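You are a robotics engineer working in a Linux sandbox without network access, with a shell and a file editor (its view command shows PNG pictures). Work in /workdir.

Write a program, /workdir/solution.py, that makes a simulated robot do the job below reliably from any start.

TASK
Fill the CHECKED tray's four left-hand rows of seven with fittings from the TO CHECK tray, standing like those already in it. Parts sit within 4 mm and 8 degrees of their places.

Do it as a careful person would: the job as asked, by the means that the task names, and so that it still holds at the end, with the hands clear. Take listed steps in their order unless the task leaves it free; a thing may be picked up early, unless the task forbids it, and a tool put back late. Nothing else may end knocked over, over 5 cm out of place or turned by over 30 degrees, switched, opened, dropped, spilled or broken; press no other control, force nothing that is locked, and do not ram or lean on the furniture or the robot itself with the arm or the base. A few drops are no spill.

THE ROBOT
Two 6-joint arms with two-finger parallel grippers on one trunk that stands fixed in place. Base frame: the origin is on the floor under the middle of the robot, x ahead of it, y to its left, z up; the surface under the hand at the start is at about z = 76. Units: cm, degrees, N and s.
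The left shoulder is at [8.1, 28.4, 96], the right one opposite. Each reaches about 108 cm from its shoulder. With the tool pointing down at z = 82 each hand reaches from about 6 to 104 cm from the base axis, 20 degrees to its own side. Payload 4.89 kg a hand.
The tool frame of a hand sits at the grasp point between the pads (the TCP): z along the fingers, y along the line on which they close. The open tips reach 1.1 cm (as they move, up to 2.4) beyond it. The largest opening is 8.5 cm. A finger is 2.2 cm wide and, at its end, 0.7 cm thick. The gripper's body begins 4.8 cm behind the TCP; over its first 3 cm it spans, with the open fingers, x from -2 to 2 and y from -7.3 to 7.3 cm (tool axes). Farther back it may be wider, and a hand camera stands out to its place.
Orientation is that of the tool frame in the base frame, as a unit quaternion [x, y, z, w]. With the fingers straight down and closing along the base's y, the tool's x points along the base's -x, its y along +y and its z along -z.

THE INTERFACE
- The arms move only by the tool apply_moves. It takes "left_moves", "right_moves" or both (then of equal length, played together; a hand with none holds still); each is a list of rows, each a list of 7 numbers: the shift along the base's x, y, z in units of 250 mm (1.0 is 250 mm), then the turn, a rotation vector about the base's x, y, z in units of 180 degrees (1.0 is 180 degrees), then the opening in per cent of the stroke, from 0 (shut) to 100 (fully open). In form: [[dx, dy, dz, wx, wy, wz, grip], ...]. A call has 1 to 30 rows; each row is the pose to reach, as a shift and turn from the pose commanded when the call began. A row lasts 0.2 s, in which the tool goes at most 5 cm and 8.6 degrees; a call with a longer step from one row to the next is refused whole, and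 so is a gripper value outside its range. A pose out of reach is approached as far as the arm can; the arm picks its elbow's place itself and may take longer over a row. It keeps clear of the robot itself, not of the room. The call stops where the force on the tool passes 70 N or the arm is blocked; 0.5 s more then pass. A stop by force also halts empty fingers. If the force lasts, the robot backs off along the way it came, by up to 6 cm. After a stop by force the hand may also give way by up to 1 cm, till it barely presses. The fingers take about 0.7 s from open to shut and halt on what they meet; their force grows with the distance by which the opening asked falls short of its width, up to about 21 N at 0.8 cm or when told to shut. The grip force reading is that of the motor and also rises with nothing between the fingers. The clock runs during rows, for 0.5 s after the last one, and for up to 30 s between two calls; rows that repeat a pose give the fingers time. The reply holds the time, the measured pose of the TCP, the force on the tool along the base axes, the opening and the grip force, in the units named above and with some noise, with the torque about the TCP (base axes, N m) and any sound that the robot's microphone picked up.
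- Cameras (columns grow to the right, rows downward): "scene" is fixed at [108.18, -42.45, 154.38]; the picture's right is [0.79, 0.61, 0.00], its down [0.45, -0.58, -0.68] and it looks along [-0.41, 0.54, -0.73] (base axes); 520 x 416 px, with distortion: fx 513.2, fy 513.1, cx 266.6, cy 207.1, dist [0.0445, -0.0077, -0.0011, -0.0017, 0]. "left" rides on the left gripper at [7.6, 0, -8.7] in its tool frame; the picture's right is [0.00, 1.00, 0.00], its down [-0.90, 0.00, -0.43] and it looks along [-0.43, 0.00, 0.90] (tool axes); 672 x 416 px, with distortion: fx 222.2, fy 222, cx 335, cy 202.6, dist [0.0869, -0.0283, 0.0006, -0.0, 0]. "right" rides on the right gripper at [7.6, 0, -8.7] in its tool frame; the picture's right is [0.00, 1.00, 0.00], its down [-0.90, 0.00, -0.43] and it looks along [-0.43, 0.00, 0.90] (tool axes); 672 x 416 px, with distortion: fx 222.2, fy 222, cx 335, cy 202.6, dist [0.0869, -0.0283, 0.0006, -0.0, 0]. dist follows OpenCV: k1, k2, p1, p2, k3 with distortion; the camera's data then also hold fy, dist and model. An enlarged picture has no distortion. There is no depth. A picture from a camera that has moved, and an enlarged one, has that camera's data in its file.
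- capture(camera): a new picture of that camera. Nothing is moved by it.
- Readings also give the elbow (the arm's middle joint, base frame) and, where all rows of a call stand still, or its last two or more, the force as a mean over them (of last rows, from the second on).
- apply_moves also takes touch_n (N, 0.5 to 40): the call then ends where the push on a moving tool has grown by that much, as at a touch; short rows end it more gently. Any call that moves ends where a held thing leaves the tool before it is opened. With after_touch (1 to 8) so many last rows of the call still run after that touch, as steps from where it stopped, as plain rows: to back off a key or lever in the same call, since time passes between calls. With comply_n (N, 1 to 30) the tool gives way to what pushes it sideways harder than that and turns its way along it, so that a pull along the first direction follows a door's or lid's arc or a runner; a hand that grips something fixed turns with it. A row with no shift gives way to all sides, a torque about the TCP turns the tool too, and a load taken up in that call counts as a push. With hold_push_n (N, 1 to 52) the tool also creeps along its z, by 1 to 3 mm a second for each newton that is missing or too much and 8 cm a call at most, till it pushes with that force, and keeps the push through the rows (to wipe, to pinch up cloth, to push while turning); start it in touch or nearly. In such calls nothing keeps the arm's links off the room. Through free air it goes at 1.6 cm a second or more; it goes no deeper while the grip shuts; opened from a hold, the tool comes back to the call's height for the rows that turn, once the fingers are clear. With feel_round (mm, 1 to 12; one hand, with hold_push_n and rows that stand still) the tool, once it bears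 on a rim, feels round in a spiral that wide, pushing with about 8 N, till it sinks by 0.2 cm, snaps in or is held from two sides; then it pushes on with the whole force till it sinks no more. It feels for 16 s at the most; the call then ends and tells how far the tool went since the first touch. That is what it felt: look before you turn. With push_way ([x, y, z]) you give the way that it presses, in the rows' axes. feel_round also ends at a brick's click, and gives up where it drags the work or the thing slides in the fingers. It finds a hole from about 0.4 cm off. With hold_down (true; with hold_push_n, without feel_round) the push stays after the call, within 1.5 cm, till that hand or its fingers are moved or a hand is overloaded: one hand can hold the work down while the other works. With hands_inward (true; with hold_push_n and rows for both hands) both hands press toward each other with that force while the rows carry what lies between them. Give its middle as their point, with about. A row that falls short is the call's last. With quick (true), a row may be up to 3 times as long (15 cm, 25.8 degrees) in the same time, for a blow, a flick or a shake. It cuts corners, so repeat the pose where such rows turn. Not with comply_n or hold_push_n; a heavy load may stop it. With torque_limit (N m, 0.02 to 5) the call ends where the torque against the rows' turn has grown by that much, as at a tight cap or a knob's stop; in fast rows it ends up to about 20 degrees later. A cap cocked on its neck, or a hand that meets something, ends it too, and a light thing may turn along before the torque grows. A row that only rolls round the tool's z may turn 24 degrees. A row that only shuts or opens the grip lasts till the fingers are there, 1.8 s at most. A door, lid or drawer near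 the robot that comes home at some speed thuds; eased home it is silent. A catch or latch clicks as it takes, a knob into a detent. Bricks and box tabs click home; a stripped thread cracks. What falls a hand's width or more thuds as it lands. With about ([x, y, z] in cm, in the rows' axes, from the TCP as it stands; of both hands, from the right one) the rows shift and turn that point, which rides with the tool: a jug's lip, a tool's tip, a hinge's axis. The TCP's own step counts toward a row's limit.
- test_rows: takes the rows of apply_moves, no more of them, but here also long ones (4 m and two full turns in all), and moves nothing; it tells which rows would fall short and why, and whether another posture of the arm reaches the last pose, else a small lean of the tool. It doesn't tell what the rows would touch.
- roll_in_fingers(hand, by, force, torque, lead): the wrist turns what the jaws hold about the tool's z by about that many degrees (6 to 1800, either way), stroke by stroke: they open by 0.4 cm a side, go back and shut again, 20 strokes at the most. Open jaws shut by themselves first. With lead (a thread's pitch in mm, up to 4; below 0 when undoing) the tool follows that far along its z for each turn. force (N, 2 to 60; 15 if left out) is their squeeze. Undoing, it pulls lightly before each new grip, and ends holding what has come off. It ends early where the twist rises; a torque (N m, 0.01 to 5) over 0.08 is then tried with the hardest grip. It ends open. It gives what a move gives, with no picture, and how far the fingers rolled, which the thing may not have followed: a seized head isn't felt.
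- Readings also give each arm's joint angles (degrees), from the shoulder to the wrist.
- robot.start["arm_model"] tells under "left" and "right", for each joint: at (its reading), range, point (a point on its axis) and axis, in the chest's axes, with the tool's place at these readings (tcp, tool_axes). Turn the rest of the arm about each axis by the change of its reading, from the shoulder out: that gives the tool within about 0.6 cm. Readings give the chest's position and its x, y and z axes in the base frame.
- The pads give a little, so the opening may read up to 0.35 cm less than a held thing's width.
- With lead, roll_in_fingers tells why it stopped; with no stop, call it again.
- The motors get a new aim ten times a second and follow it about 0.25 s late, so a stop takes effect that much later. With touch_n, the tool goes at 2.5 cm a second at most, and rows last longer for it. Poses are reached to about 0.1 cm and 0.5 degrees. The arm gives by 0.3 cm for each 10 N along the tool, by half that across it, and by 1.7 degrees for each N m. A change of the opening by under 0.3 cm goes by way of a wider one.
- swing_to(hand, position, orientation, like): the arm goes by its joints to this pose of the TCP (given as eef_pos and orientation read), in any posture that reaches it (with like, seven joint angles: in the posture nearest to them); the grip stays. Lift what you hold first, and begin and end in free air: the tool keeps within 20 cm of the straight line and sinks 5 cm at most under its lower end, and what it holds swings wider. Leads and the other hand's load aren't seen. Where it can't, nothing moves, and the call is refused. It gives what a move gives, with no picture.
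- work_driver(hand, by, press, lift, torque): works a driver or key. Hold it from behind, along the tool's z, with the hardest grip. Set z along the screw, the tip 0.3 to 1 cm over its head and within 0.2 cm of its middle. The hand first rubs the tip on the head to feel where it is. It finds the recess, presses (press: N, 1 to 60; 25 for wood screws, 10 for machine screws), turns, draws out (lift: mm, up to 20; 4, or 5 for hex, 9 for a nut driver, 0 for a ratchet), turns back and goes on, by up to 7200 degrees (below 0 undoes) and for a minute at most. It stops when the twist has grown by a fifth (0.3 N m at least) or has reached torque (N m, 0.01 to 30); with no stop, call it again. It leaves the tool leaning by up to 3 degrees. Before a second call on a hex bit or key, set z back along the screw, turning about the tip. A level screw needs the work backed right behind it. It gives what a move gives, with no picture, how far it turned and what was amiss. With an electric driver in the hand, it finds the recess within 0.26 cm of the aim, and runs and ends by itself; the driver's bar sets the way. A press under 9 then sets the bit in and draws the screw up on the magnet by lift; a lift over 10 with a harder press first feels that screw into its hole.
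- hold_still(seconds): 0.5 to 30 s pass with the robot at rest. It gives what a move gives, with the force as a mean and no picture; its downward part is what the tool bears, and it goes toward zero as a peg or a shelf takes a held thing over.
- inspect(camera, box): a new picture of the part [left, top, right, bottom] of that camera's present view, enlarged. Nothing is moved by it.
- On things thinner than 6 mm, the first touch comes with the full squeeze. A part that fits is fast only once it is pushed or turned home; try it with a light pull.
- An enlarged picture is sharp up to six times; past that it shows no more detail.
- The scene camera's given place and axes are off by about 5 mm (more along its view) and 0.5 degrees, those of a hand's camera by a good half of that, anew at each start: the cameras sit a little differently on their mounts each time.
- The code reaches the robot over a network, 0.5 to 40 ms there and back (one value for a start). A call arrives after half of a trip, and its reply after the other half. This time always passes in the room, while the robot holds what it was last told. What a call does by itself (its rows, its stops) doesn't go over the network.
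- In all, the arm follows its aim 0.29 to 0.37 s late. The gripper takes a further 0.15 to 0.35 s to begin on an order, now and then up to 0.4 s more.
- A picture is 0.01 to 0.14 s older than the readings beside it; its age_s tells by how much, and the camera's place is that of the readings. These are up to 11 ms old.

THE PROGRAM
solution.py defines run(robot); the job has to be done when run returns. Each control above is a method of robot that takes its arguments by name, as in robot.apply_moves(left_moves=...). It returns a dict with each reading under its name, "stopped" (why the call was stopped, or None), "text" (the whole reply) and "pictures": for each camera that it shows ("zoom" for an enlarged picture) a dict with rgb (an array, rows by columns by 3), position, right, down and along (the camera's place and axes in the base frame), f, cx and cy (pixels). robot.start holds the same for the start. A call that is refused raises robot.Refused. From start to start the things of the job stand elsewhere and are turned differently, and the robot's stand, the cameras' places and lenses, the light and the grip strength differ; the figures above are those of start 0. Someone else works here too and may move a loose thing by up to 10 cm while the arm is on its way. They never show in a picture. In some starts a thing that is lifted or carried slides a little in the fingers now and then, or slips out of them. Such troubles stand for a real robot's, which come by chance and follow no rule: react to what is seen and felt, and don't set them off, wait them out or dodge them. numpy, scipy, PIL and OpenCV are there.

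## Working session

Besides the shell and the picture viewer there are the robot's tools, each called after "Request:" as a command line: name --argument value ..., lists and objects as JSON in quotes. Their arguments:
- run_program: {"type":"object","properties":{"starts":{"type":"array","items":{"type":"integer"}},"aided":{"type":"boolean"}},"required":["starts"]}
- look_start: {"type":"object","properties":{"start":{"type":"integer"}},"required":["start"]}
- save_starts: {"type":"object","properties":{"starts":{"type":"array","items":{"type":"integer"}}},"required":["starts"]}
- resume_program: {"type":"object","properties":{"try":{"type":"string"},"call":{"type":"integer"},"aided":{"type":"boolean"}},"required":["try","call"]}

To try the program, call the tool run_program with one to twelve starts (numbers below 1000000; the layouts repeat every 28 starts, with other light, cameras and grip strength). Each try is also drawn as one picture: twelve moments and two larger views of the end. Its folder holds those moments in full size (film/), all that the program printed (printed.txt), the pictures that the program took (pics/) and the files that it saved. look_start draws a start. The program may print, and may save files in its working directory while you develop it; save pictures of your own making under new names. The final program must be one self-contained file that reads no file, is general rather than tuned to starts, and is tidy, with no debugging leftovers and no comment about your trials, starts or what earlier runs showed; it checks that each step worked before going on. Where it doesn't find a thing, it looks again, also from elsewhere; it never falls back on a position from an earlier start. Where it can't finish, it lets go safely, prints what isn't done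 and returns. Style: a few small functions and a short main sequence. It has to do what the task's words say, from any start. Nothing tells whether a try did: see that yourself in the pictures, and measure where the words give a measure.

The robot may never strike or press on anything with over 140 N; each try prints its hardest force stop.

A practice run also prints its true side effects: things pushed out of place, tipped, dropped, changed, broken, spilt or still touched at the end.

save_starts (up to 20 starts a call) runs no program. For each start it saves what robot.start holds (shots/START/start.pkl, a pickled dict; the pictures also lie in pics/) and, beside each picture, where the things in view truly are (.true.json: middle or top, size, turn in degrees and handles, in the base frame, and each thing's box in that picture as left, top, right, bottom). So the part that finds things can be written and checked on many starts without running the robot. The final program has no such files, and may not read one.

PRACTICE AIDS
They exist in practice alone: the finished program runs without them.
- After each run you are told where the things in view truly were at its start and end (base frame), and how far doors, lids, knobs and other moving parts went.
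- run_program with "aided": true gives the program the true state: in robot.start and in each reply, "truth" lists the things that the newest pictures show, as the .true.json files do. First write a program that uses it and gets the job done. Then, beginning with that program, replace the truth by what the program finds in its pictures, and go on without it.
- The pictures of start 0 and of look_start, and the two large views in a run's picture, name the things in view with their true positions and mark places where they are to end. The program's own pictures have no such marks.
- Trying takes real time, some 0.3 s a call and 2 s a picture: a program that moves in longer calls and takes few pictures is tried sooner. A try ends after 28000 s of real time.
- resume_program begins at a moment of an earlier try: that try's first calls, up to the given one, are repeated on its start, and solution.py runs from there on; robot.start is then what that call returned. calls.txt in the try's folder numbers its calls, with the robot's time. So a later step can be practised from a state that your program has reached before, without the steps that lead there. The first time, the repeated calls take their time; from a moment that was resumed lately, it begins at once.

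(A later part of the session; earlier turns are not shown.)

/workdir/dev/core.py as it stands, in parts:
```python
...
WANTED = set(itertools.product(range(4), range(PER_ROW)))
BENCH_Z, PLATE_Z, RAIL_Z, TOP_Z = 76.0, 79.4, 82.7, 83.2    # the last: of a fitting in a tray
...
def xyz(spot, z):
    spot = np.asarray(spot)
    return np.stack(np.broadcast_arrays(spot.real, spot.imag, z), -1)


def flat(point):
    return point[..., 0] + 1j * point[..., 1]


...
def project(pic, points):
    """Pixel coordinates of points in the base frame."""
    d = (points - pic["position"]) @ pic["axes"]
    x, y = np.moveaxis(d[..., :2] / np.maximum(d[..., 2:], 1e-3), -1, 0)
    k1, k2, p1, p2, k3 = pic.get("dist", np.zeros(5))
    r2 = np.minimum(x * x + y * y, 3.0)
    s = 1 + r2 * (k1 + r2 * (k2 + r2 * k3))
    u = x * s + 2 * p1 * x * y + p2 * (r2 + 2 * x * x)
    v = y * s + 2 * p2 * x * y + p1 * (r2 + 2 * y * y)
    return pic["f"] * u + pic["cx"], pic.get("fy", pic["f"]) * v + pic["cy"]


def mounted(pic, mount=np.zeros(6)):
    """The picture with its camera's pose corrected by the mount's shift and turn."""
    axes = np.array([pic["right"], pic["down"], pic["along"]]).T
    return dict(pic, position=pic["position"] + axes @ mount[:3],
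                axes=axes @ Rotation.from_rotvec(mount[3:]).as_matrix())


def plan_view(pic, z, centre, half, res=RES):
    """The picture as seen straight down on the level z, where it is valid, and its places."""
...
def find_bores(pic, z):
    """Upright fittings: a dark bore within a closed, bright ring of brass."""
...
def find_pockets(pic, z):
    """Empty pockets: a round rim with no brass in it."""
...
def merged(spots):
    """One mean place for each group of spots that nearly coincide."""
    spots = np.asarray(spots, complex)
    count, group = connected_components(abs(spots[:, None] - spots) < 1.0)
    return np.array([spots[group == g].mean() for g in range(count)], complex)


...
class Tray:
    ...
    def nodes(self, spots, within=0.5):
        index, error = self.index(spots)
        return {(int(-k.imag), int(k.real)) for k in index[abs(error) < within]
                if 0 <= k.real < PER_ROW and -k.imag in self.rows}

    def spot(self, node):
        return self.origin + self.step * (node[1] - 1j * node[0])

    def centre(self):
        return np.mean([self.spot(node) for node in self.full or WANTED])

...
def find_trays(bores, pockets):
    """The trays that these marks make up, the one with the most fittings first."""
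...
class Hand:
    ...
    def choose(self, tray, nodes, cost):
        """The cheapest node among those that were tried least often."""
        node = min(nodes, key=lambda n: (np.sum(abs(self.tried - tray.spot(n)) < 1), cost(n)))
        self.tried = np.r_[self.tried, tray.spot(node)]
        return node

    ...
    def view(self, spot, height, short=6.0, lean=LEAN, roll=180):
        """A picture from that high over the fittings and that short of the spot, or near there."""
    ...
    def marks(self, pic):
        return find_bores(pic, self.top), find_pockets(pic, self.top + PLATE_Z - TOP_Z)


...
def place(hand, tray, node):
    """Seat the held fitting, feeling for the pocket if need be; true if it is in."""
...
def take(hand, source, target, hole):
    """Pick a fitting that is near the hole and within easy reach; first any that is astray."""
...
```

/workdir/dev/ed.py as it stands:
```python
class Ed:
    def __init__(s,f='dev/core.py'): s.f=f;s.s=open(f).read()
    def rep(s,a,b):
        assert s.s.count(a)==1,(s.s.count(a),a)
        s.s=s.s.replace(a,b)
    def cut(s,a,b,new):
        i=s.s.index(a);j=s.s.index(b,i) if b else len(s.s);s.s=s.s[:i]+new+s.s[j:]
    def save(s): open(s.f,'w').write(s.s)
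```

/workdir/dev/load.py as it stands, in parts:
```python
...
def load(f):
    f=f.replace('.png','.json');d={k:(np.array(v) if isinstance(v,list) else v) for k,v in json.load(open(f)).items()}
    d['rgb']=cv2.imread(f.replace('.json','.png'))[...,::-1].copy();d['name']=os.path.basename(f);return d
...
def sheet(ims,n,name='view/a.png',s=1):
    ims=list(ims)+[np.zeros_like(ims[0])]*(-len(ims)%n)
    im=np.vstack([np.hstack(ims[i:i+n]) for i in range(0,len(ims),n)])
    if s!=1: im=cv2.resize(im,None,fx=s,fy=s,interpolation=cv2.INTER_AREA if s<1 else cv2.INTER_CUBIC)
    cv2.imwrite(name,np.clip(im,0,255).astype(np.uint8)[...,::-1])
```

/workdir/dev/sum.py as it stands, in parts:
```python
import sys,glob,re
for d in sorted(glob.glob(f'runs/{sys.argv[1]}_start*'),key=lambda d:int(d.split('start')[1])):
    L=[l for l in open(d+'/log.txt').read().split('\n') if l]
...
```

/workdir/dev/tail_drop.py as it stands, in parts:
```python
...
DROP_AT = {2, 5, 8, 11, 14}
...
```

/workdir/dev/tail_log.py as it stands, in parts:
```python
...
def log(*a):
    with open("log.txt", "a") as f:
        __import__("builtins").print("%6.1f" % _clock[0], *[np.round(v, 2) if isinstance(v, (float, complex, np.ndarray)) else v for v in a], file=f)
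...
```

Request:
run_program --starts '[1027,1030,1031,1032,1033,1034,1035,1009,1011,1012,1014,1016]'

```text
start 1027: the program ran to its end; ended at 326 s after 218 calls; force stops 0; side effects: none; picture: runs/021_start1027/film.png
truly, at the start (base frame, cm): brass fitting middle [88.0, 7.2, 80.7], turned 86.0 degrees; brass fitting middle [88.1, 3.5, 80.7], turned 35.0 degrees; brass fitting middle [88.1, -0.1, 80.7], turned 79.0 degrees; brass fitting middle [84.3, -0.2, 80.7], turned -77.0 degrees; brass fitting middle [66.0, 7.2, 80.7], turned -26.0 degrees; brass fitting middle [69.6, 7.3, 80.7], turned -150.0 degrees; brass fitting middle [73.3, 7.2, 80.7], turned 160.0 degrees; brass fitting middle [77.0, 7.3, 80.7], turned -28.0 degrees; brass fitting middle [80.7, 7.2, 80.7], turned -31.0 degrees; brass fitting middle [84.4, 7.2, 80.7], turned 144.0 degrees; brass fitting middle [65.9, 3.6, 80.7], turned -139.0 degrees; brass fitting middle [69.7, 3.6, 80.7], turned 159.0 degrees; brass fitting middle [73.3, 3.6, 80.7], turned -142.0 degrees; brass fitting middle [77.0, 3.6, 80.7], turned -85.0 degrees; brass fitting middle [80.6, 3.5, 80.7], turned 143.0 degrees; brass fitting middle [84.3, 3.5, 80.7], turned 144.0 degrees
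truly, at the end (base frame, cm): brass fitting middle [88.0, 7.2, 80.7], turned 86.0 degrees; brass fitting middle [88.1, 3.5, 80.7], turned 35.0 degrees; brass fitting middle [88.1, -0.1, 80.7], turned 79.0 degrees; brass fitting middle [84.3, -0.2, 80.7], turned -77.0 degrees; brass fitting middle [66.0, 7.2, 80.7], turned -26.0 degrees; brass fitting middle [69.6, 7.3, 80.7], turned -150.0 degrees; brass fitting middle [73.3, 7.2, 80.7], turned 160.0 degrees; brass fitting middle [77.0, 7.3, 80.7], turned -28.0 degrees; brass fitting middle [80.7, 7.2, 80.7], turned -31.0 degrees; brass fitting middle [84.4, 7.2, 80.7], turned 144.0 degrees; brass fitting middle [65.9, 3.6, 80.7], turned -139.0 degrees; brass fitting middle [69.7, 3.6, 80.7], turned 159.0 degrees; brass fitting middle [73.3, 3.6, 80.7], turned -142.0 degrees; brass fitting middle [77.0, 3.6, 80.7], turned -85.0 degrees; brass fitting middle [80.6, 3.5, 80.7], turned 143.0 degrees; brass fitting middle [84.3, 3.5, 80.7], turned 144.0 degrees
The four left-hand rows of the CHECKED tray are full.

start 1030: the program ran to its end; ended at 358 s after 239 calls; force stops 0; side effects: none; picture: runs/021_start1030/film.png
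truly, at the start (base frame, cm): brass fitting middle [93.0, 2.2, 80.7], turned 86.0 degrees; brass fitting middle [93.1, -1.5, 80.7], turned 35.0 degrees; brass fitting middle [93.1, -5.1, 80.7], turned 79.0 degrees; brass fitting middle [89.3, -5.2, 80.7], turned -77.0 degrees; brass fitting middle [71.0, 2.2, 80.7], turned -26.0 degrees; brass fitting middle [74.6, 2.3, 80.7], turned -150.0 degrees; brass fitting middle [78.3, 2.2, 80.7], turned 160.0 degrees; brass fitting middle [82.0, 2.3, 80.7], turned -28.0 degrees; brass fitting middle [85.7, 2.2, 80.7], turned -31.0 degrees; brass fitting middle [89.4, 2.2, 80.7], turned 144.0 degrees; brass fitting middle [70.9, -1.4, 80.7], turned -139.0 degrees; brass fitting middle [74.7, -1.4, 80.7], turned 159.0 degrees; brass fitting middle [78.3, -1.4, 80.7], turned -142.0 degrees; brass fitting middle [82.0, -1.5, 80.7], turned -85.0 degrees; brass fitting middle [85.6, -1.5, 80.7], turned 143.0 degrees; brass fitting middle [89.3, -1.5, 80.7], turned 144.0 degrees
truly, at the end (base frame, cm): brass fitting middle [93.0, 2.2, 80.7], turned 86.0 degrees; brass fitting middle [93.1, -1.5, 80.7], turned 35.0 degrees; brass fitting middle [93.1, -5.1, 80.7], turned 79.0 degrees; brass fitting middle [89.3, -5.2, 80.7], turned -77.0 degrees; brass fitting middle [71.0, 2.2, 80.7], turned -26.0 degrees; brass fitting middle [74.6, 2.3, 80.7], turned -150.0 degrees; brass fitting middle [78.3, 2.2, 80.7], turned 160.0 degrees; brass fitting middle [82.0, 2.3, 80.7], turned -28.0 degrees; brass fitting middle [85.7, 2.2, 80.7], turned -31.0 degrees; brass fitting middle [89.4, 2.2, 80.7], turned 144.0 degrees; brass fitting middle [70.9, -1.4, 80.7], turned -139.0 degrees; brass fitting middle [74.7, -1.4, 80.7], turned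 159.0 degrees; brass fitting middle [78.3, -1.4, 80.7], turned -142.0 degrees; brass fitting middle [82.0, -1.5, 80.7], turned -85.0 degrees; brass fitting middle [85.6, -1.5, 80.7], turned 143.0 degrees; brass fitting middle [89.3, -1.5, 80.7], turned 144.0 degrees
The four left-hand rows of the CHECKED tray are full.

start 1031: the program ran to its end; ended at 567 s after 320 calls; force stops 0; side effects: none; picture: runs/021_start1031/film.png
truly, at the start (base frame, cm): brass fitting middle [93.0, 2.2, 80.7], turned 86.0 degrees; brass fitting middle [93.1, -1.5, 80.7], turned 35.0 degrees; brass fitting middle [93.1, -5.1, 80.7], turned 79.0 degrees; brass fitting middle [89.3, -5.2, 80.7], turned -77.0 degrees; brass fitting middle [71.0, 2.2, 80.7], turned -26.0 degrees; brass fitting middle [74.6, 2.3, 80.7], turned -150.0 degrees; brass fitting middle [78.3, 2.2, 80.7], turned 160.0 degrees; brass fitting middle [82.0, 2.3, 80.7], turned -28.0 degrees; brass fitting middle [85.7, 2.2, 80.7], turned -31.0 degrees; brass fitting middle [89.4, 2.2, 80.7], turned 144.0 degrees; brass fitting middle [70.9, -1.4, 80.7], turned -139.0 degrees; brass fitting middle [74.7, -1.4, 80.7], turned 159.0 degrees; brass fitting middle [78.3, -1.4, 80.7], turned -142.0 degrees; brass fitting middle [82.0, -1.5, 80.7], turned -85.0 degrees; brass fitting middle [85.6, -1.5, 80.7], turned 143.0 degrees; brass fitting middle [89.3, -1.5, 80.7], turned 144.0 degrees
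truly, at the end (base frame, cm): brass fitting middle [93.0, 2.2, 80.7], turned 86.0 degrees; brass fitting middle [93.1, -1.5, 80.7], turned 35.0 degrees; brass fitting middle [93.1, -5.1, 80.7], turned 79.0 degrees; brass fitting middle [89.3, -5.2, 80.7], turned -77.0 degrees; brass fitting middle [71.0, 2.2, 80.7], turned -26.0 degrees; brass fitting middle [74.6, 2.3, 80.7], turned -150.0 degrees; brass fitting middle [78.3, 2.2, 80.7], turned 160.0 degrees; brass fitting middle [82.0, 2.3, 80.7], turned -28.0 degrees; brass fitting middle [85.7, 2.2, 80.7], turned -31.0 degrees; brass fitting middle [89.4, 2.2, 80.7], turned 144.0 degrees; brass fitting middle [70.9, -1.4, 80.7], turned -139.0 degrees; brass fitting middle [74.7, -1.4, 80.7], turned 159.0 degrees; brass fitting middle [78.3, -1.4, 80.7], turned -142.0 degrees; brass fitting middle [82.0, -1.5, 80.7], turned -85.0 degrees; brass fitting middle [85.6, -1.5, 80.7], turned 143.0 degrees; brass fitting middle [89.3, -1.5, 80.7], turned 144.0 degrees
Trouble: a fitting slipped out of the fingers
The four left-hand rows of the CHECKED tray are full.

start 1032: the program ran to its end; ended at 350 s after 234 calls; force stops 0; side effects: none; picture: runs/021_start1032/film.png
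truly, at the start (base frame, cm): brass fitting middle [78.0, -2.8, 80.7], turned 86.0 degrees; brass fitting middle [78.1, -6.5, 80.7], turned 35.0 degrees; brass fitting middle [78.1, -10.1, 80.7], turned 79.0 degrees; brass fitting middle [74.3, -10.2, 80.7], turned -77.0 degrees; brass fitting middle [56.0, -2.8, 80.7], turned -26.0 degrees; brass fitting middle [59.6, -2.7, 80.7], turned -150.0 degrees; brass fitting middle [63.3, -2.8, 80.7], turned 160.0 degrees; brass fitting middle [67.0, -2.7, 80.7], turned -28.0 degrees; brass fitting middle [70.7, -2.8, 80.7], turned -31.0 degrees; brass fitting middle [74.4, -2.8, 80.7], turned 144.0 degrees; brass fitting middle [55.9, -6.4, 80.7], turned -139.0 degrees; brass fitting middle [59.7, -6.4, 80.7], turned 159.0 degrees; brass fitting middle [63.3, -6.4, 80.7], turned -142.0 degrees; brass fitting middle [66.9, -6.4, 80.7], turned -85.0 degrees; brass fitting middle [70.6, -6.5, 80.7], turned 143.0 degrees; brass fitting middle [74.3, -6.5, 80.7], turned 144.0 degrees
truly, at the end (base frame, cm): brass fitting middle [78.0, -2.8, 80.7], turned 86.0 degrees; brass fitting middle [78.1, -6.5, 80.7], turned 35.0 degrees; brass fitting middle [78.1, -10.1, 80.7], turned 79.0 degrees; brass fitting middle [74.3, -10.2, 80.7], turned -77.0 degrees; brass fitting middle [56.0, -2.8, 80.7], turned -26.0 degrees; brass fitting middle [59.6, -2.7, 80.7], turned -150.0 degrees; brass fitting middle [63.3, -2.8, 80.7], turned 160.0 degrees; brass fitting middle [67.0, -2.7, 80.7], turned -28.0 degrees; brass fitting middle [70.7, -2.8, 80.7], turned -31.0 degrees; brass fitting middle [74.4, -2.8, 80.7], turned 144.0 degrees; brass fitting middle [55.9, -6.4, 80.7], turned -139.0 degrees; brass fitting middle [59.7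, -6.4, 80.7], turned 159.0 degrees; brass fitting middle [63.3, -6.4, 80.7], turned -142.0 degrees; brass fitting middle [66.9, -6.4, 80.7], turned -85.0 degrees; brass fitting middle [70.6, -6.5, 80.7], turned 143.0 degrees; brass fitting middle [74.3, -6.5, 80.7], turned 144.0 degrees
The four left-hand rows of the CHECKED tray are full.

start 1033: the program ran to its end; ended at 332 s after 216 calls; force stops 0; side effects: none; picture: runs/021_start1033/film.png
truly, at the start (base frame, cm): brass fitting middle [88.0, 7.2, 80.7], turned 86.0 degrees; brass fitting middle [88.1, 3.5, 80.7], turned 35.0 degrees; brass fitting middle [88.1, -0.1, 80.7], turned 79.0 degrees; brass fitting middle [84.3, -0.2, 80.7], turned -77.0 degrees; brass fitting middle [66.0, 7.2, 80.7], turned -26.0 degrees; brass fitting middle [69.6, 7.3, 80.7], turned -150.0 degrees; brass fitting middle [73.3, 7.2, 80.7], turned 160.0 degrees; brass fitting middle [77.0, 7.3, 80.7], turned -28.0 degrees; brass fitting middle [80.7, 7.2, 80.7], turned -31.0 degrees; brass fitting middle [84.4, 7.2, 80.7], turned 144.0 degrees; brass fitting middle [65.9, 3.6, 80.7], turned -139.0 degrees; brass fitting middle [69.7, 3.6, 80.7], turned 159.0 degrees; brass fitting middle [73.3, 3.6, 80.7], turned -142.0 degrees; brass fitting middle [77.0, 3.6, 80.7], turned -85.0 degrees; brass fitting middle [80.6, 3.5, 80.7], turned 143.0 degrees; brass fitting middle [84.3, 3.5, 80.7], turned 144.0 degrees
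truly, at the end (base frame, cm): brass fitting middle [88.0, 7.2, 80.7], turned 86.0 degrees; brass fitting middle [88.1, 3.5, 80.7], turned 35.0 degrees; brass fitting middle [88.1, -0.1, 80.7], turned 79.0 degrees; brass fitting middle [84.3, -0.2, 80.7], turned -77.0 degrees; brass fitting middle [66.0, 7.2, 80.7], turned -26.0 degrees; brass fitting middle [69.6, 7.3, 80.7], turned -150.0 degrees; brass fitting middle [73.3, 7.2, 80.7], turned 160.0 degrees; brass fitting middle [77.0, 7.3, 80.7], turned -28.0 degrees; brass fitting middle [80.7, 7.2, 80.7], turned -31.0 degrees; brass fitting middle [84.4, 7.2, 80.7], turned 144.0 degrees; brass fitting middle [65.9, 3.6, 80.7], turned -139.0 degrees; brass fitting middle [69.7, 3.6, 80.7], turned 159.0 degrees; brass fitting middle [73.3, 3.6, 80.7], turned -142.0 degrees; brass fitting middle [77.0, 3.6, 80.7], turned -85.0 degrees; brass fitting middle [80.6, 3.5, 80.7], turned 143.0 degrees; brass fitting middle [84.3, 3.5, 80.7], turned 144.0 degrees
The four left-hand rows of the CHECKED tray are full.

start 1034: the program ran to its end; ended at 417 s after 290 calls; force stops 0; side effects: none; picture: runs/021_start1034/film.png
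truly, at the start (base frame, cm): brass fitting middle [83.0, 7.2, 80.7], turned 86.0 degrees; brass fitting middle [83.1, 3.5, 80.7], turned 35.0 degrees; brass fitting middle [83.1, -0.1, 80.7], turned 79.0 degrees; brass fitting middle [79.3, -0.2, 80.7], turned -77.0 degrees; brass fitting middle [61.0, 7.2, 80.7], turned -26.0 degrees; brass fitting middle [64.6, 7.3, 80.7], turned -150.0 degrees; brass fitting middle [68.3, 7.2, 80.7], turned 160.0 degrees; brass fitting middle [72.0, 7.3, 80.7], turned -28.0 degrees; brass fitting middle [75.7, 7.2, 80.7], turned -31.0 degrees; brass fitting middle [79.4, 7.2, 80.7], turned 144.0 degrees; brass fitting middle [60.9, 3.6, 80.7], turned -139.0 degrees; brass fitting middle [64.7, 3.6, 80.7], turned 159.0 degrees; brass fitting middle [68.3, 3.6, 80.7], turned -142.0 degrees; brass fitting middle [72.0, 3.6, 80.7], turned -85.0 degrees; brass fitting middle [75.6, 3.5, 80.7], turned 143.0 degrees; brass fitting middle [79.3, 3.5, 80.7], turned 144.0 degrees
truly, at the end (base frame, cm): brass fitting middle [83.0, 7.2, 80.7], turned 86.0 degrees; brass fitting middle [83.1, 3.5, 80.7], turned 35.0 degrees; brass fitting middle [83.1, -0.1, 80.7], turned 79.0 degrees; brass fitting middle [79.3, -0.2, 80.7], turned -77.0 degrees; brass fitting middle [61.0, 7.2, 80.7], turned -26.0 degrees; brass fitting middle [64.6, 7.3, 80.7], turned -150.0 degrees; brass fitting middle [68.3, 7.2, 80.7], turned 160.0 degrees; brass fitting middle [72.0, 7.3, 80.7], turned -28.0 degrees; brass fitting middle [75.7, 7.2, 80.7], turned -31.0 degrees; brass fitting middle [79.4, 7.2, 80.7], turned 144.0 degrees; brass fitting middle [60.9, 3.6, 80.7], turned -139.0 degrees; brass fitting middle [64.7, 3.6, 80.7], turned 159.0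 degrees; brass fitting middle [68.3, 3.6, 80.7], turned -142.0 degrees; brass fitting middle [72.0, 3.6, 80.7], turned -85.0 degrees; brass fitting middle [75.6, 3.5, 80.7], turned 143.0 degrees; brass fitting middle [79.3, 3.5, 80.7], turned 144.0 degrees
Trouble: a tray is not as it was
The four left-hand rows of the CHECKED tray are full.

start 1035: the program ran to its end; ended at 337 s after 231 calls; force stops 0; side effects: none; picture: runs/021_start1035/film.png
truly, at the start (base frame, cm): brass fitting middle [88.0, -2.8, 80.7], turned 86.0 degrees; brass fitting middle [88.1, -6.5, 80.7], turned 35.0 degrees; brass fitting middle [88.1, -10.1, 80.7], turned 79.0 degrees; brass fitting middle [84.3, -10.2, 80.7], turned -77.0 degrees; brass fitting middle [66.0, -2.8, 80.7], turned -26.0 degrees; brass fitting middle [69.6, -2.7, 80.7], turned -150.0 degrees; brass fitting middle [73.3, -2.8, 80.7], turned 160.0 degrees; brass fitting middle [77.0, -2.7, 80.7], turned -28.0 degrees; brass fitting middle [80.7, -2.8, 80.7], turned -31.0 degrees; brass fitting middle [84.4, -2.8, 80.7], turned 144.0 degrees; brass fitting middle [65.9, -6.4, 80.7], turned -139.0 degrees; brass fitting middle [69.7, -6.4, 80.7], turned 159.0 degrees; brass fitting middle [73.3, -6.4, 80.7], turned -142.0 degrees; brass fitting middle [76.9, -6.4, 80.7], turned -85.0 degrees; brass fitting middle [80.6, -6.5, 80.7], turned 143.0 degrees; brass fitting middle [84.3, -6.5, 80.7], turned 144.0 degrees
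truly, at the end (base frame, cm): brass fitting middle [88.0, -2.8, 80.7], turned 86.0 degrees; brass fitting middle [88.1, -6.5, 80.7], turned 35.0 degrees; brass fitting middle [88.1, -10.1, 80.7], turned 79.0 degrees; brass fitting middle [84.3, -10.2, 80.7], turned -77.0 degrees; brass fitting middle [66.0, -2.8, 80.7], turned -26.0 degrees; brass fitting middle [69.6, -2.7, 80.7], turned -150.0 degrees; brass fitting middle [73.3, -2.8, 80.7], turned 160.0 degrees; brass fitting middle [77.0, -2.7, 80.7], turned -28.0 degrees; brass fitting middle [80.7, -2.8, 80.7], turned -31.0 degrees; brass fitting middle [84.4, -2.8, 80.7], turned 144.0 degrees; brass fitting middle [65.9, -6.4, 80.7], turned -139.0 degrees; brass fitting middle [69.7, -6.4, 80.7], turned 159.0 degrees; brass fitting middle [73.3, -6.4, 80.7], turned -142.0 degrees; brass fitting middle [76.9, -6.4, 80.7], turned -85.0 degrees; brass fitting middle [80.6, -6.5, 80.7], turned 143.0 degrees; brass fitting middle [84.3, -6.5, 80.7], turned 144.0 degrees
The four left-hand rows of the CHECKED tray are full.

start 1009: the program ran to its end; ended at 377 s after 260 calls; force stops 0; side effects: none; picture: runs/021_start1009/film.png
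truly, at the start (base frame, cm): brass fitting middle [93.0, 7.2, 80.7], turned 86.0 degrees; brass fitting middle [93.1, 3.5, 80.7], turned 35.0 degrees; brass fitting middle [93.1, -0.1, 80.7], turned 79.0 degrees; brass fitting middle [89.3, -0.2, 80.7], turned -77.0 degrees; brass fitting middle [71.0, 7.2, 80.7], turned -26.0 degrees; brass fitting middle [74.6, 7.3, 80.7], turned -150.0 degrees; brass fitting middle [78.3, 7.2, 80.7], turned 160.0 degrees; brass fitting middle [82.0, 7.3, 80.7], turned -28.0 degrees; brass fitting middle [85.7, 7.2, 80.7], turned -31.0 degrees; brass fitting middle [89.4, 7.2, 80.7], turned 144.0 degrees; brass fitting middle [70.9, 3.6, 80.7], turned -139.0 degrees; brass fitting middle [74.7, 3.6, 80.7], turned 159.0 degrees; brass fitting middle [78.3, 3.6, 80.7], turned -142.0 degrees; brass fitting middle [82.0, 3.5, 80.7], turned -85.0 degrees; brass fitting middle [85.6, 3.5, 80.7], turned 143.0 degrees; brass fitting middle [89.3, 3.5, 80.7], turned 144.0 degrees
truly, at the end (base frame, cm): brass fitting middle [93.0, 7.2, 80.7], turned 86.0 degrees; brass fitting middle [93.1, 3.5, 80.7], turned 35.0 degrees; brass fitting middle [93.1, -0.1, 80.7], turned 79.0 degrees; brass fitting middle [89.3, -0.2, 80.7], turned -77.0 degrees; brass fitting middle [71.0, 7.2, 80.7], turned -26.0 degrees; brass fitting middle [74.6, 7.3, 80.7], turned -150.0 degrees; brass fitting middle [78.3, 7.2, 80.7], turned 160.0 degrees; brass fitting middle [82.0, 7.3, 80.7], turned -28.0 degrees; brass fitting middle [85.7, 7.2, 80.7], turned -31.0 degrees; brass fitting middle [89.4, 7.2, 80.7], turned 144.0 degrees; brass fitting middle [70.9, 3.6, 80.7], turned -139.0 degrees; brass fitting middle [74.7, 3.6, 80.7], turned 159.0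 degrees; brass fitting middle [78.3, 3.6, 80.7], turned -142.0 degrees; brass fitting middle [82.0, 3.5, 80.7], turned -85.0 degrees; brass fitting middle [85.6, 3.5, 80.7], turned 143.0 degrees; brass fitting middle [89.3, 3.5, 80.7], turned 144.0 degrees
The four left-hand rows of the CHECKED tray are full.

start 1011: the program ran to its end; ended at 329 s after 222 calls; force stops 0; side effects: none; picture: runs/021_start1011/film.png
truly, at the start (base frame, cm): brass fitting middle [93.0, -7.8, 80.7], turned 86.0 degrees; brass fitting middle [93.1, -11.5, 80.7], turned 35.0 degrees; brass fitting middle [93.1, -15.1, 80.7], turned 79.0 degrees; brass fitting middle [89.3, -15.2, 80.7], turned -77.0 degrees; brass fitting middle [71.0, -7.8, 80.7], turned -26.0 degrees; brass fitting middle [74.6, -7.7, 80.7], turned -150.0 degrees; brass fitting middle [78.3, -7.8, 80.7], turned 160.0 degrees; brass fitting middle [82.0, -7.7, 80.7], turned -28.0 degrees; brass fitting middle [85.7, -7.8, 80.7], turned -31.0 degrees; brass fitting middle [89.4, -7.8, 80.7], turned 144.0 degrees; brass fitting middle [70.9, -11.4, 80.7], turned -139.0 degrees; brass fitting middle [74.7, -11.4, 80.7], turned 159.0 degrees; brass fitting middle [78.3, -11.4, 80.7], turned -142.0 degrees; brass fitting middle [81.9, -11.5, 80.7], turned -85.0 degrees; brass fitting middle [85.6, -11.5, 80.7], turned 143.0 degrees; brass fitting middle [89.3, -11.5, 80.7], turned 144.0 degrees
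truly, at the end (base frame, cm): brass fitting middle [93.0, -7.8, 80.7], turned 86.0 degrees; brass fitting middle [93.1, -11.5, 80.7], turned 35.0 degrees; brass fitting middle [93.1, -15.1, 80.7], turned 79.0 degrees; brass fitting middle [89.3, -15.2, 80.7], turned -77.0 degrees; brass fitting middle [71.0, -7.8, 80.7], turned -26.0 degrees; brass fitting middle [74.6, -7.7, 80.7], turned -150.0 degrees; brass fitting middle [78.3, -7.8, 80.7], turned 160.0 degrees; brass fitting middle [82.0, -7.7, 80.7], turned -28.0 degrees; brass fitting middle [85.7, -7.8, 80.7], turned -31.0 degrees; brass fitting middle [89.4, -7.8, 80.7], turned 144.0 degrees; brass fitting middle [70.9, -11.4, 80.7], turned -139.0 degrees; brass fitting middle [74.7, -11.4, 80.7], turned 159.0 degrees; brass fitting middle [78.3, -11.4, 80.7], turned -142.0 degrees; brass fitting middle [81.9, -11.5, 80.7], turned -85.0 degrees; brass fitting middle [85.6, -11.5, 80.7], turned 143.0 degrees; brass fitting middle [89.3, -11.5, 80.7], turned 144.0 degrees
The four left-hand rows of the CHECKED tray are full.

start 1012: the program ran to its end; ended at 404 s after 279 calls; force stops 0; side effects: none; picture: runs/021_start1012/film.png
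truly, at the start (base frame, cm): brass fitting middle [83.0, 12.2, 80.7], turned 86.0 degrees; brass fitting middle [83.1, 8.5, 80.7], turned 35.0 degrees; brass fitting middle [83.1, 4.9, 80.7], turned 79.0 degrees; brass fitting middle [79.3, 4.8, 80.7], turned -77.0 degrees; brass fitting middle [61.0, 12.2, 80.7], turned -26.0 degrees; brass fitting middle [64.6, 12.3, 80.7], turned -150.0 degrees; brass fitting middle [68.3, 12.2, 80.7], turned 160.0 degrees; brass fitting middle [72.0, 12.3, 80.7], turned -28.0 degrees; brass fitting middle [75.7, 12.2, 80.7], turned -31.0 degrees; brass fitting middle [79.4, 12.2, 80.7], turned 144.0 degrees; brass fitting middle [60.9, 8.6, 80.7], turned -139.0 degrees; brass fitting middle [64.7, 8.6, 80.7], turned 159.0 degrees; brass fitting middle [68.3, 8.6, 80.7], turned -142.0 degrees; brass fitting middle [72.0, 8.6, 80.7], turned -85.0 degrees; brass fitting middle [75.6, 8.5, 80.7], turned 143.0 degrees; brass fitting middle [79.3, 8.5, 80.7], turned 144.0 degrees
truly, at the end (base frame, cm): brass fitting middle [83.0, 12.2, 80.7], turned 86.0 degrees; brass fitting middle [83.1, 8.5, 80.7], turned 35.0 degrees; brass fitting middle [83.1, 4.9, 80.7], turned 79.0 degrees; brass fitting middle [79.3, 4.8, 80.7], turned -77.0 degrees; brass fitting middle [61.0, 12.2, 80.7], turned -26.0 degrees; brass fitting middle [64.6, 12.3, 80.7], turned -150.0 degrees; brass fitting middle [68.3, 12.2, 80.7], turned 160.0 degrees; brass fitting middle [72.0, 12.3, 80.7], turned -28.0 degrees; brass fitting middle [75.7, 12.2, 80.7], turned -31.0 degrees; brass fitting middle [79.4, 12.2, 80.7], turned 144.0 degrees; brass fitting middle [60.9, 8.6, 80.7], turned -139.0 degrees; brass fitting middle [64.7, 8.6, 80.7], turned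 159.0 degrees; brass fitting middle [68.3, 8.6, 80.7], turned -142.0 degrees; brass fitting middle [72.0, 8.6, 80.7], turned -85.0 degrees; brass fitting middle [75.6, 8.5, 80.7], turned 143.0 degrees; brass fitting middle [79.3, 8.5, 80.7], turned 144.0 degrees
Trouble: a tray is not as it was
Trouble: a tray is not as it was
Trouble: a tray is not as it was
Trouble: a tray is not as it was
The four left-hand rows of the CHECKED tray are full.

start 1014: the program ran to its end; ended at 783 s after 402 calls; force stops 0; side effects: none; picture: runs/021_start1014/film.png
truly, at the start (base frame, cm): brass fitting middle [88.0, -7.8, 80.7], turned 86.0 degrees; brass fitting middle [88.1, -11.5, 80.7], turned 35.0 degrees; brass fitting middle [88.1, -15.1, 80.7], turned 79.0 degrees; brass fitting middle [84.3, -15.2, 80.7], turned -77.0 degrees; brass fitting middle [66.0, -7.8, 80.7], turned -26.0 degrees; brass fitting middle [69.6, -7.7, 80.7], turned -150.0 degrees; brass fitting middle [73.3, -7.8, 80.7], turned 160.0 degrees; brass fitting middle [77.0, -7.7, 80.7], turned -28.0 degrees; brass fitting middle [80.7, -7.8, 80.7], turned -31.0 degrees; brass fitting middle [84.4, -7.8, 80.7], turned 144.0 degrees; brass fitting middle [65.9, -11.4, 80.7], turned -139.0 degrees; brass fitting middle [69.7, -11.4, 80.7], turned 159.0 degrees; brass fitting middle [73.3, -11.4, 80.7], turned -142.0 degrees; brass fitting middle [76.9, -11.4, 80.7], turned -85.0 degrees; brass fitting middle [80.6, -11.5, 80.7], turned 143.0 degrees; brass fitting middle [84.3, -11.5, 80.7], turned 144.0 degrees
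truly, at the end (base frame, cm): brass fitting middle [88.0, -7.8, 80.7], turned 86.0 degrees; brass fitting middle [88.1, -11.5, 80.7], turned 35.0 degrees; brass fitting middle [88.1, -15.1, 80.7], turned 79.0 degrees; brass fitting middle [84.3, -15.2, 80.7], turned -77.0 degrees; brass fitting middle [66.0, -7.8, 80.7], turned -26.0 degrees; brass fitting middle [69.6, -7.7, 80.7], turned -150.0 degrees; brass fitting middle [73.3, -7.8, 80.7], turned 160.0 degrees; brass fitting middle [77.0, -7.7, 80.7], turned -28.0 degrees; brass fitting middle [80.7, -7.8, 80.7], turned -31.0 degrees; brass fitting middle [84.4, -7.8, 80.7], turned 144.0 degrees; brass fitting middle [65.9, -11.4, 80.7], turned -139.0 degrees; brass fitting middle [69.7, -11.4, 80.7], turned 159.0 degrees; brass fitting middle [73.3, -11.4, 80.7], turned -142.0 degrees; brass fitting middle [76.9, -11.4, 80.7], turned -85.0 degrees; brass fitting middle [80.6, -11.5, 80.7], turned 143.0 degrees; brass fitting middle [84.3, -11.5, 80.7], turned 144.0 degrees
Trouble: a fitting slipped out of the fingers
Trouble: a fitting slipped out of the fingers
The four left-hand rows of the CHECKED tray are full.

start 1016: the program ran to its end; ended at 331 s after 223 calls; force stops 0; side effects: none; picture: runs/021_start1016/film.png
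truly, at the start (base frame, cm): brass fitting middle [83.0, 7.2, 80.7], turned 86.0 degrees; brass fitting middle [83.1, 3.5, 80.7], turned 35.0 degrees; brass fitting middle [83.1, -0.1, 80.7], turned 79.0 degrees; brass fitting middle [79.3, -0.2, 80.7], turned -77.0 degrees; brass fitting middle [61.0, 7.2, 80.7], turned -26.0 degrees; brass fitting middle [64.6, 7.3, 80.7], turned -150.0 degrees; brass fitting middle [68.3, 7.2, 80.7], turned 160.0 degrees; brass fitting middle [72.0, 7.3, 80.7], turned -28.0 degrees; brass fitting middle [75.7, 7.2, 80.7], turned -31.0 degrees; brass fitting middle [79.4, 7.2, 80.7], turned 144.0 degrees; brass fitting middle [60.9, 3.6, 80.7], turned -139.0 degrees; brass fitting middle [64.7, 3.6, 80.7], turned 159.0 degrees; brass fitting middle [68.3, 3.6, 80.7], turned -142.0 degrees; brass fitting middle [72.0, 3.6, 80.7], turned -85.0 degrees; brass fitting middle [75.6, 3.5, 80.7], turned 143.0 degrees; brass fitting middle [79.3, 3.5, 80.7], turned 144.0 degrees
truly, at the end (base frame, cm): brass fitting middle [83.0, 7.2, 80.7], turned 86.0 degrees; brass fitting middle [83.1, 3.5, 80.7], turned 35.0 degrees; brass fitting middle [83.1, -0.1, 80.7], turned 79.0 degrees; brass fitting middle [79.3, -0.2, 80.7], turned -77.0 degrees; brass fitting middle [61.0, 7.2, 80.7], turned -26.0 degrees; brass fitting middle [64.6, 7.3, 80.7], turned -150.0 degrees; brass fitting middle [68.3, 7.2, 80.7], turned 160.0 degrees; brass fitting middle [72.0, 7.3, 80.7], turned -28.0 degrees; brass fitting middle [75.7, 7.2, 80.7], turned -31.0 degrees; brass fitting middle [79.4, 7.2, 80.7], turned 144.0 degrees; brass fitting middle [60.9, 3.6, 80.7], turned -139.0 degrees; brass fitting middle [64.7, 3.6, 80.7], turned 159.0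 degrees; brass fitting middle [68.3, 3.6, 80.7], turned -142.0 degrees; brass fitting middle [72.0, 3.6, 80.7], turned -85.0 degrees; brass fitting middle [75.6, 3.5, 80.7], turned 143.0 degrees; brass fitting middle [79.3, 3.5, 80.7], turned 144.0 degrees
The four left-hand rows of the CHECKED tray are full.
```

```bash
cd /workdir; ls runs/021_start1012/film | tr '\n' ' '; ls runs/021_start1012/pics | tail -6 | tr '\n' ' '; python3 -c "
import json,glob
f=sorted(glob.glob('runs/021_start1012/pics/*.json'))[-1];print(json.load(open(f)).keys())"; cat dev/load.py | head -30
cat > dev/ends.py <<'E'
import sys,glob,json,re;sys.path.insert(0,'dev')
from load import *
from core import *
def pic(f):
    d=json.load(open(f[:-4]+'.json'));d={k:(np.array(v) if isinstance(v,list) else v) for k,v in d.items()}
    d['rgb']=cv2.imread(f)[...,::-1].copy();return mounted(d)
out=[]
for run in sorted(glob.glob(f'runs/{sys.argv[1]}_start*')):
    fs=sorted(glob.glob(run+'/pics/*.png'),key=lambda f:int(re.findall(r'(\d+)_\w+\.png',f)[0]))
    last=[]
    while 'zoom' not in fs[-1]: last.append(pic(fs.pop()))
    last=last[:6]
    b=merged(np.concatenate([find_bores(p,TOP_Z) for p in last]));k=merged(np.concatenate([find_pockets(p,PLATE_Z) for p in last]))
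    s,t=find_trays(b,k)[:2]
    c=t.spot((-1.5,2));best=None
    for p in last:
        v,ok,sp=plan_view(p,82,c,32,0.13)
        r,dn,al=np.moveaxis((xyz(sp,82)-p['position'])@p['axes'],-1,0)
        cost=abs(sp-flat(p['position']))+1e3*~ok+100*(dn>0.15*al)
        if best is None: best,img=cost,v*ok[...,None]
        m=(cost<best)&ok;img[m]=v[m];best=np.minimum(best,cost)
    img=np.ascontiguousarray(np.uint8(np.clip(img,0,255))[::-1,::-1][80:-60])
    cv2.putText(img,run.split('start')[1],(4,20),0,0.7,(255,0,0),2);out.append(img)
    print(run[5:],'checked',len(t.full),'wanted',len(WANTED&t.full),'| source',len(s.full),'| off-grid bores',len(b)-len(s.full)-len(t.full))
sheet(out,4,s=0.95)
E
python3 dev/ends.py 021
```

```text
00_0s.png 01_22s.png 02_40s.png 03_63s.png 04_88s.png 05_115s.png 06_137s.png 07_174s.png 08_219s.png 09_274s.png 10_325s.png 11_404s.png 313_left.json 313_left.png 315_left.json 315_left.png 317_left.json 317_left.png dict_keys(['position', 'right', 'down', 'along', 'f', 'cx', 'cy', 'fy', 'dist', 'model', 'age_s'])
import json,glob,cv2,numpy as np,os
def load(f):
    f=f.replace('.png','.json');d={k:(np.array(v) if isinstance(v,list) else v) for k,v in json.load(open(f)).items()}
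    d['rgb']=cv2.imread(f.replace('.json','.png'))[...,::-1].copy();d['name']=os.path.basename(f);return d
def pics(run,kind='zoom'):
    fs=[f for f in glob.glob(f'{run}/pics/*_{kind}.png')]
    return [load(f) for f in sorted(fs,key=lambda f:int(os.path.basename(f).split('_')[0]))]
def sheet(ims,n,name='view/a.png',s=1):
    ims=list(ims)+[np.zeros_like(ims[0])]*(-len(ims)%n)
    im=np.vstack([np.hstack(ims[i:i+n]) for i in range(0,len(ims),n)])
    if s!=1: im=cv2.resize(im,None,fx=s,fy=s,interpolation=cv2.INTER_AREA if s<1 else cv2.INTER_CUBIC)
    cv2.imwrite(name,np.clip(im,0,255).astype(np.uint8)[...,::-1])
021_start1009 checked 28 wanted 28 | source 36 | off-grid bores 0
021_start1011 checked 28 wanted 28 | source 41 | off-grid bores 0
021_start1012 checked 28 wanted 28 | source 40 | off-grid bores 0
021_start1014 checked 28 wanted 28 | source 45 | off-grid bores 0
021_start1016 checked 28 wanted 28 | source 43 | off-grid bores 2
021_start1027 checked 28 wanted 28 | source 42 | off-grid bores 0
021_start1030 checked 28 wanted 28 | source 43 | off-grid bores 0
021_start1031 checked 28 wanted 28 | source 44 | off-grid bores 1
021_start1032 checked 28 wanted 28 | source 45 | off-grid bores 0
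021_start1033 checked 28 wanted 28 | source 43 | off-grid bores 0
021_start1034 checked 28 wanted 28 | source 44 | off-grid bores 0
021_start1035 checked 28 wanted 28 | source 44 | off-grid bores 1
```

View /workdir/view/a.png

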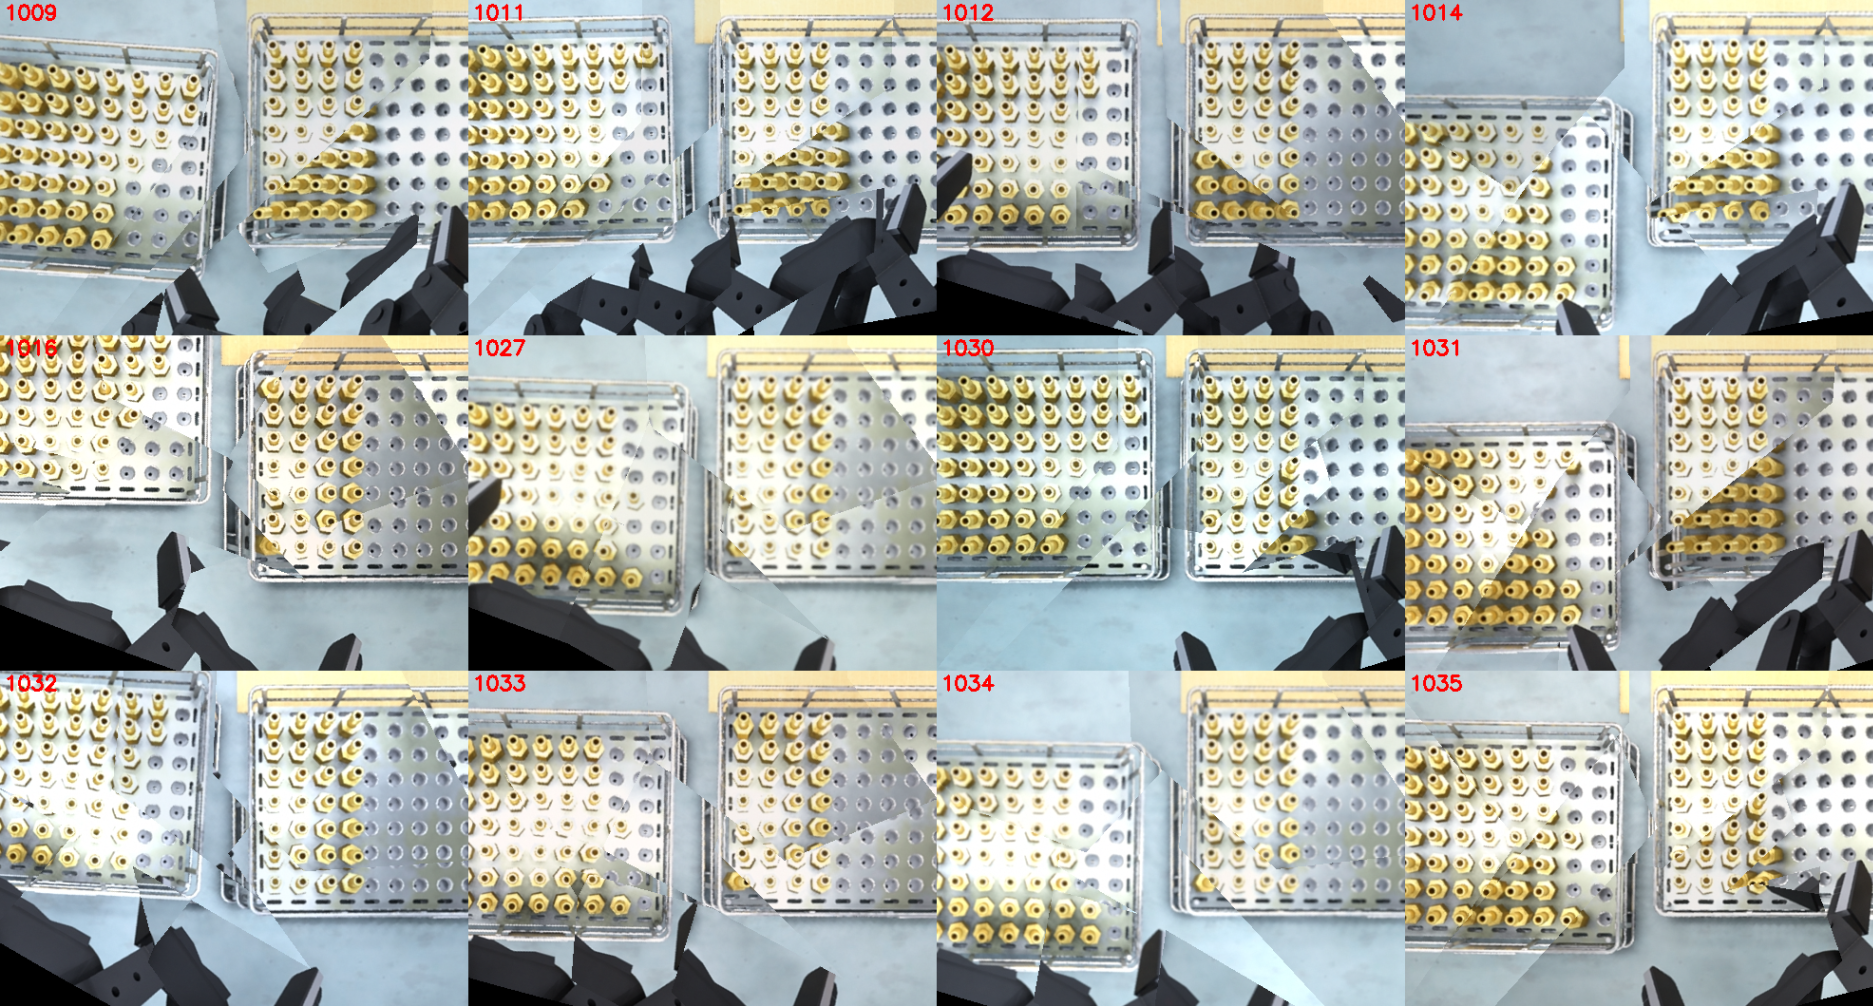

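```bash
cd /workdir; cat > dev/t12.py <<'E'
import sys,glob,json,re;sys.path.insert(0,'dev')
from load import *
from core import *
ims=[]
for run in sys.argv[1:]:
    fs=sorted(glob.glob(f'runs/{run}/pics/*.png'),key=lambda f:int(re.findall(r'(\d+)_\w+\.png',f)[0]))
    for a,b in list(zip(fs,fs[1:])):
        if 'zoom' in a and 'zoom' not in b:
            p=mounted(load(a));bo=find_bores(p,TOP_Z);po=find_pockets(p,PLATE_Z)
            im=p['rgb'].copy()
            for S,z,c in((bo,TOP_Z,(255,0,0)),(po,PLATE_Z,(0,0,255))):
                for u,v in zip(*project(p,xyz(S,z))): cv2.circle(im,(int(u),int(v)),9,c,2)
            cv2.putText(im,run[9:]+' '+a.split('/')[-1],(5,25),0,.9,(255,0,0),2);ims.append(cv2.resize(im,(480,297)))
sheet(ims,4,s=0.85)
E
python3 dev/t12.py 021_start1012 021_start1034; python3 - <<'E'
import cv2,numpy as np
ims=[cv2.imread(f'/workdir/runs/021_start{s}/film.png') for s in (1014,1031)];print(ims[0].shape)
h=ims[0].shape[0]
cv2.imwrite('/workdir/view/b.png',cv2.resize(np.vstack([i[int(h*.58):] for i in ims]),None,fx=.8,fy=.8,interpolation=cv2.INTER_AREA))
E
```

```text
(1000, 1280, 3)
```

View /workdir/view/a.png

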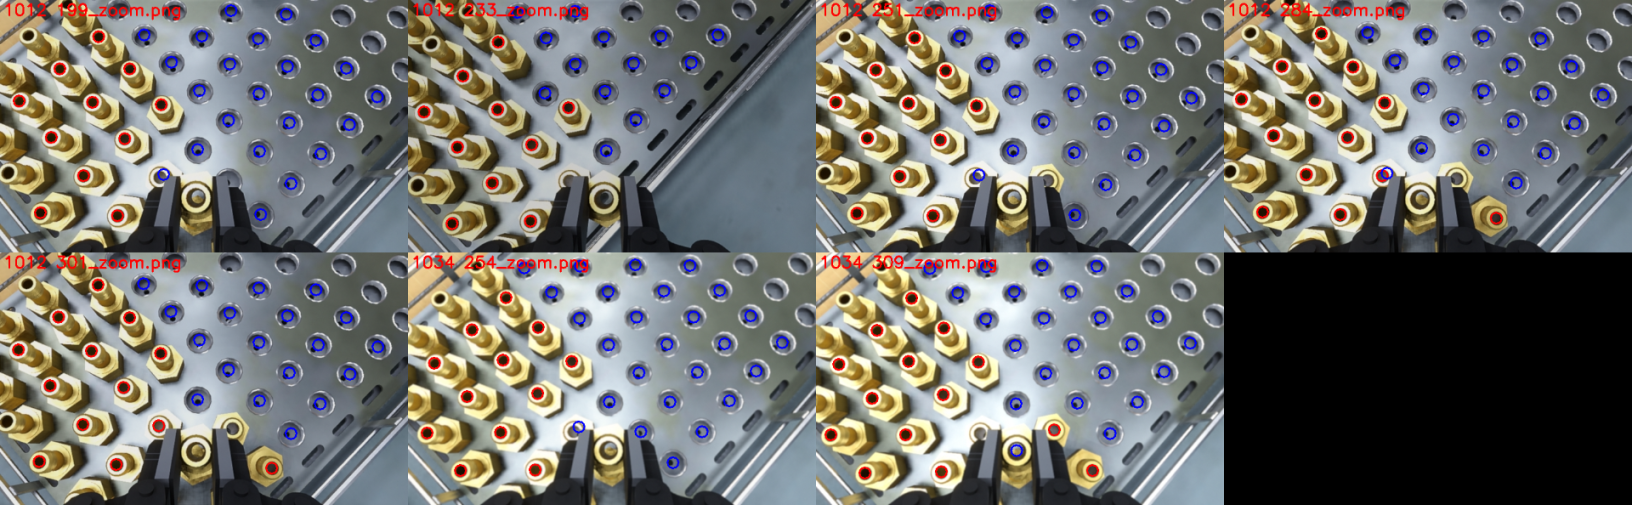

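View /workdir/view/b.png

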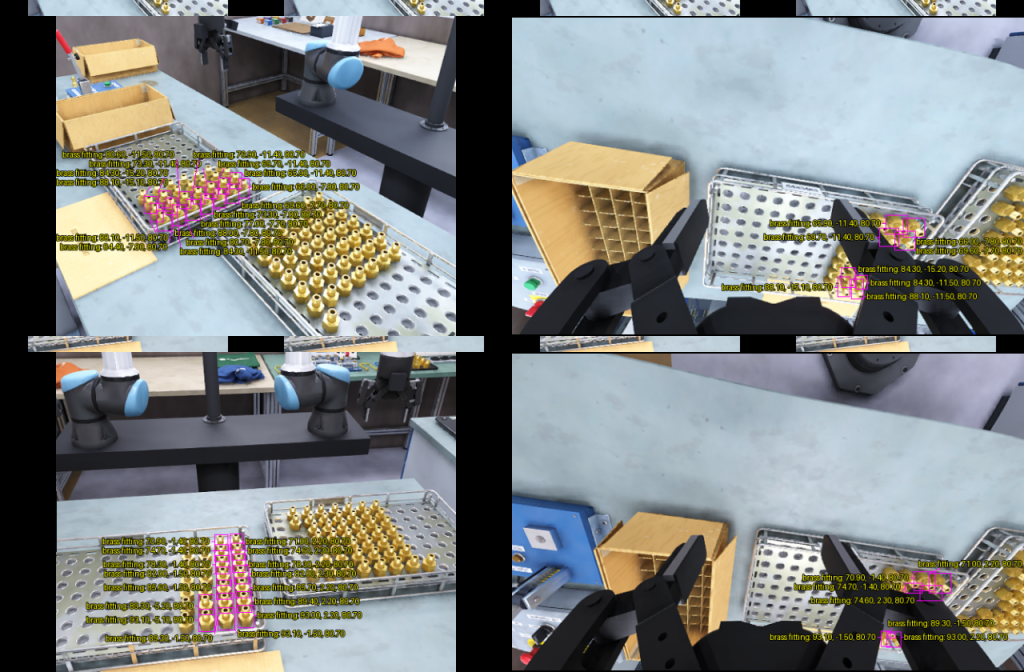

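```bash
cd /workdir; python3 - <<'E'
import sys;sys.path.insert(0,'dev')
from ed import Ed
e=Ed()
e.rep('''        """A new picture must agree with what is known of the tray."""
        full, empty = self.nodes(bores), self.nodes(pockets)
        if len(full & self.full | empty & self.empty) < 3 or full & self.empty or empty & self.full:
''','''        """A new picture must agree with what is known; a half-hidden mark or two may not."""
        full, empty = self.nodes(bores), self.nodes(pockets)
        agree, differ = full & self.full | empty & self.empty, full & self.empty | empty & self.full
        if len(agree) < 3 + len(differ) or len(differ) > 2:
''')
e.rep('''hand.marks(hand.view(visited[-1], 26))''','''hand.marks(hand.view(visited[-1], 26, np.random.uniform(4, 8)))''')
e.rep('''def fill(hand''','''def put_back(hand, source, target):
    """A fitting that turns out to be one too many returns to the TO CHECK tray."""
    if hand.holding and source.empty:
        node = hand.choose(source, source.empty, lambda n: abs(source.spot(n) - target.centre()))
        place(hand, source, node)


def fill(hand''')
e.rep('''        self.done = WANTED <= target.full
        if self.done:
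            return
''','''        if WANTED <= target.full:
            put_back(hand, source, target)
            self.done = True
            return
''')
e.save()
E
awk 'length>100{print FILENAME": "FNR": "$0}' dev/core.py
cat >> dev/tail_drop.py <<'E'
_fill = fill
_extra = [0]
def fill(hand, source, target):
    _fill(hand, source, target)
    if not _extra[0]:
        _extra[0] = 1
        DROP_AT.clear()
        log("PRINT extra fitting taken")
        take(hand, source, target, (3, 0))
E
cat dev/core.py dev/tail_log.py dev/tail_drop.py > solution.py; python3 dev/smoke.py 1 2>&1 | tail -2
```

```text
down [-0.04  1.    0.  ] [-0.07  0.03 -1.  ]
1.5135152339935303
```

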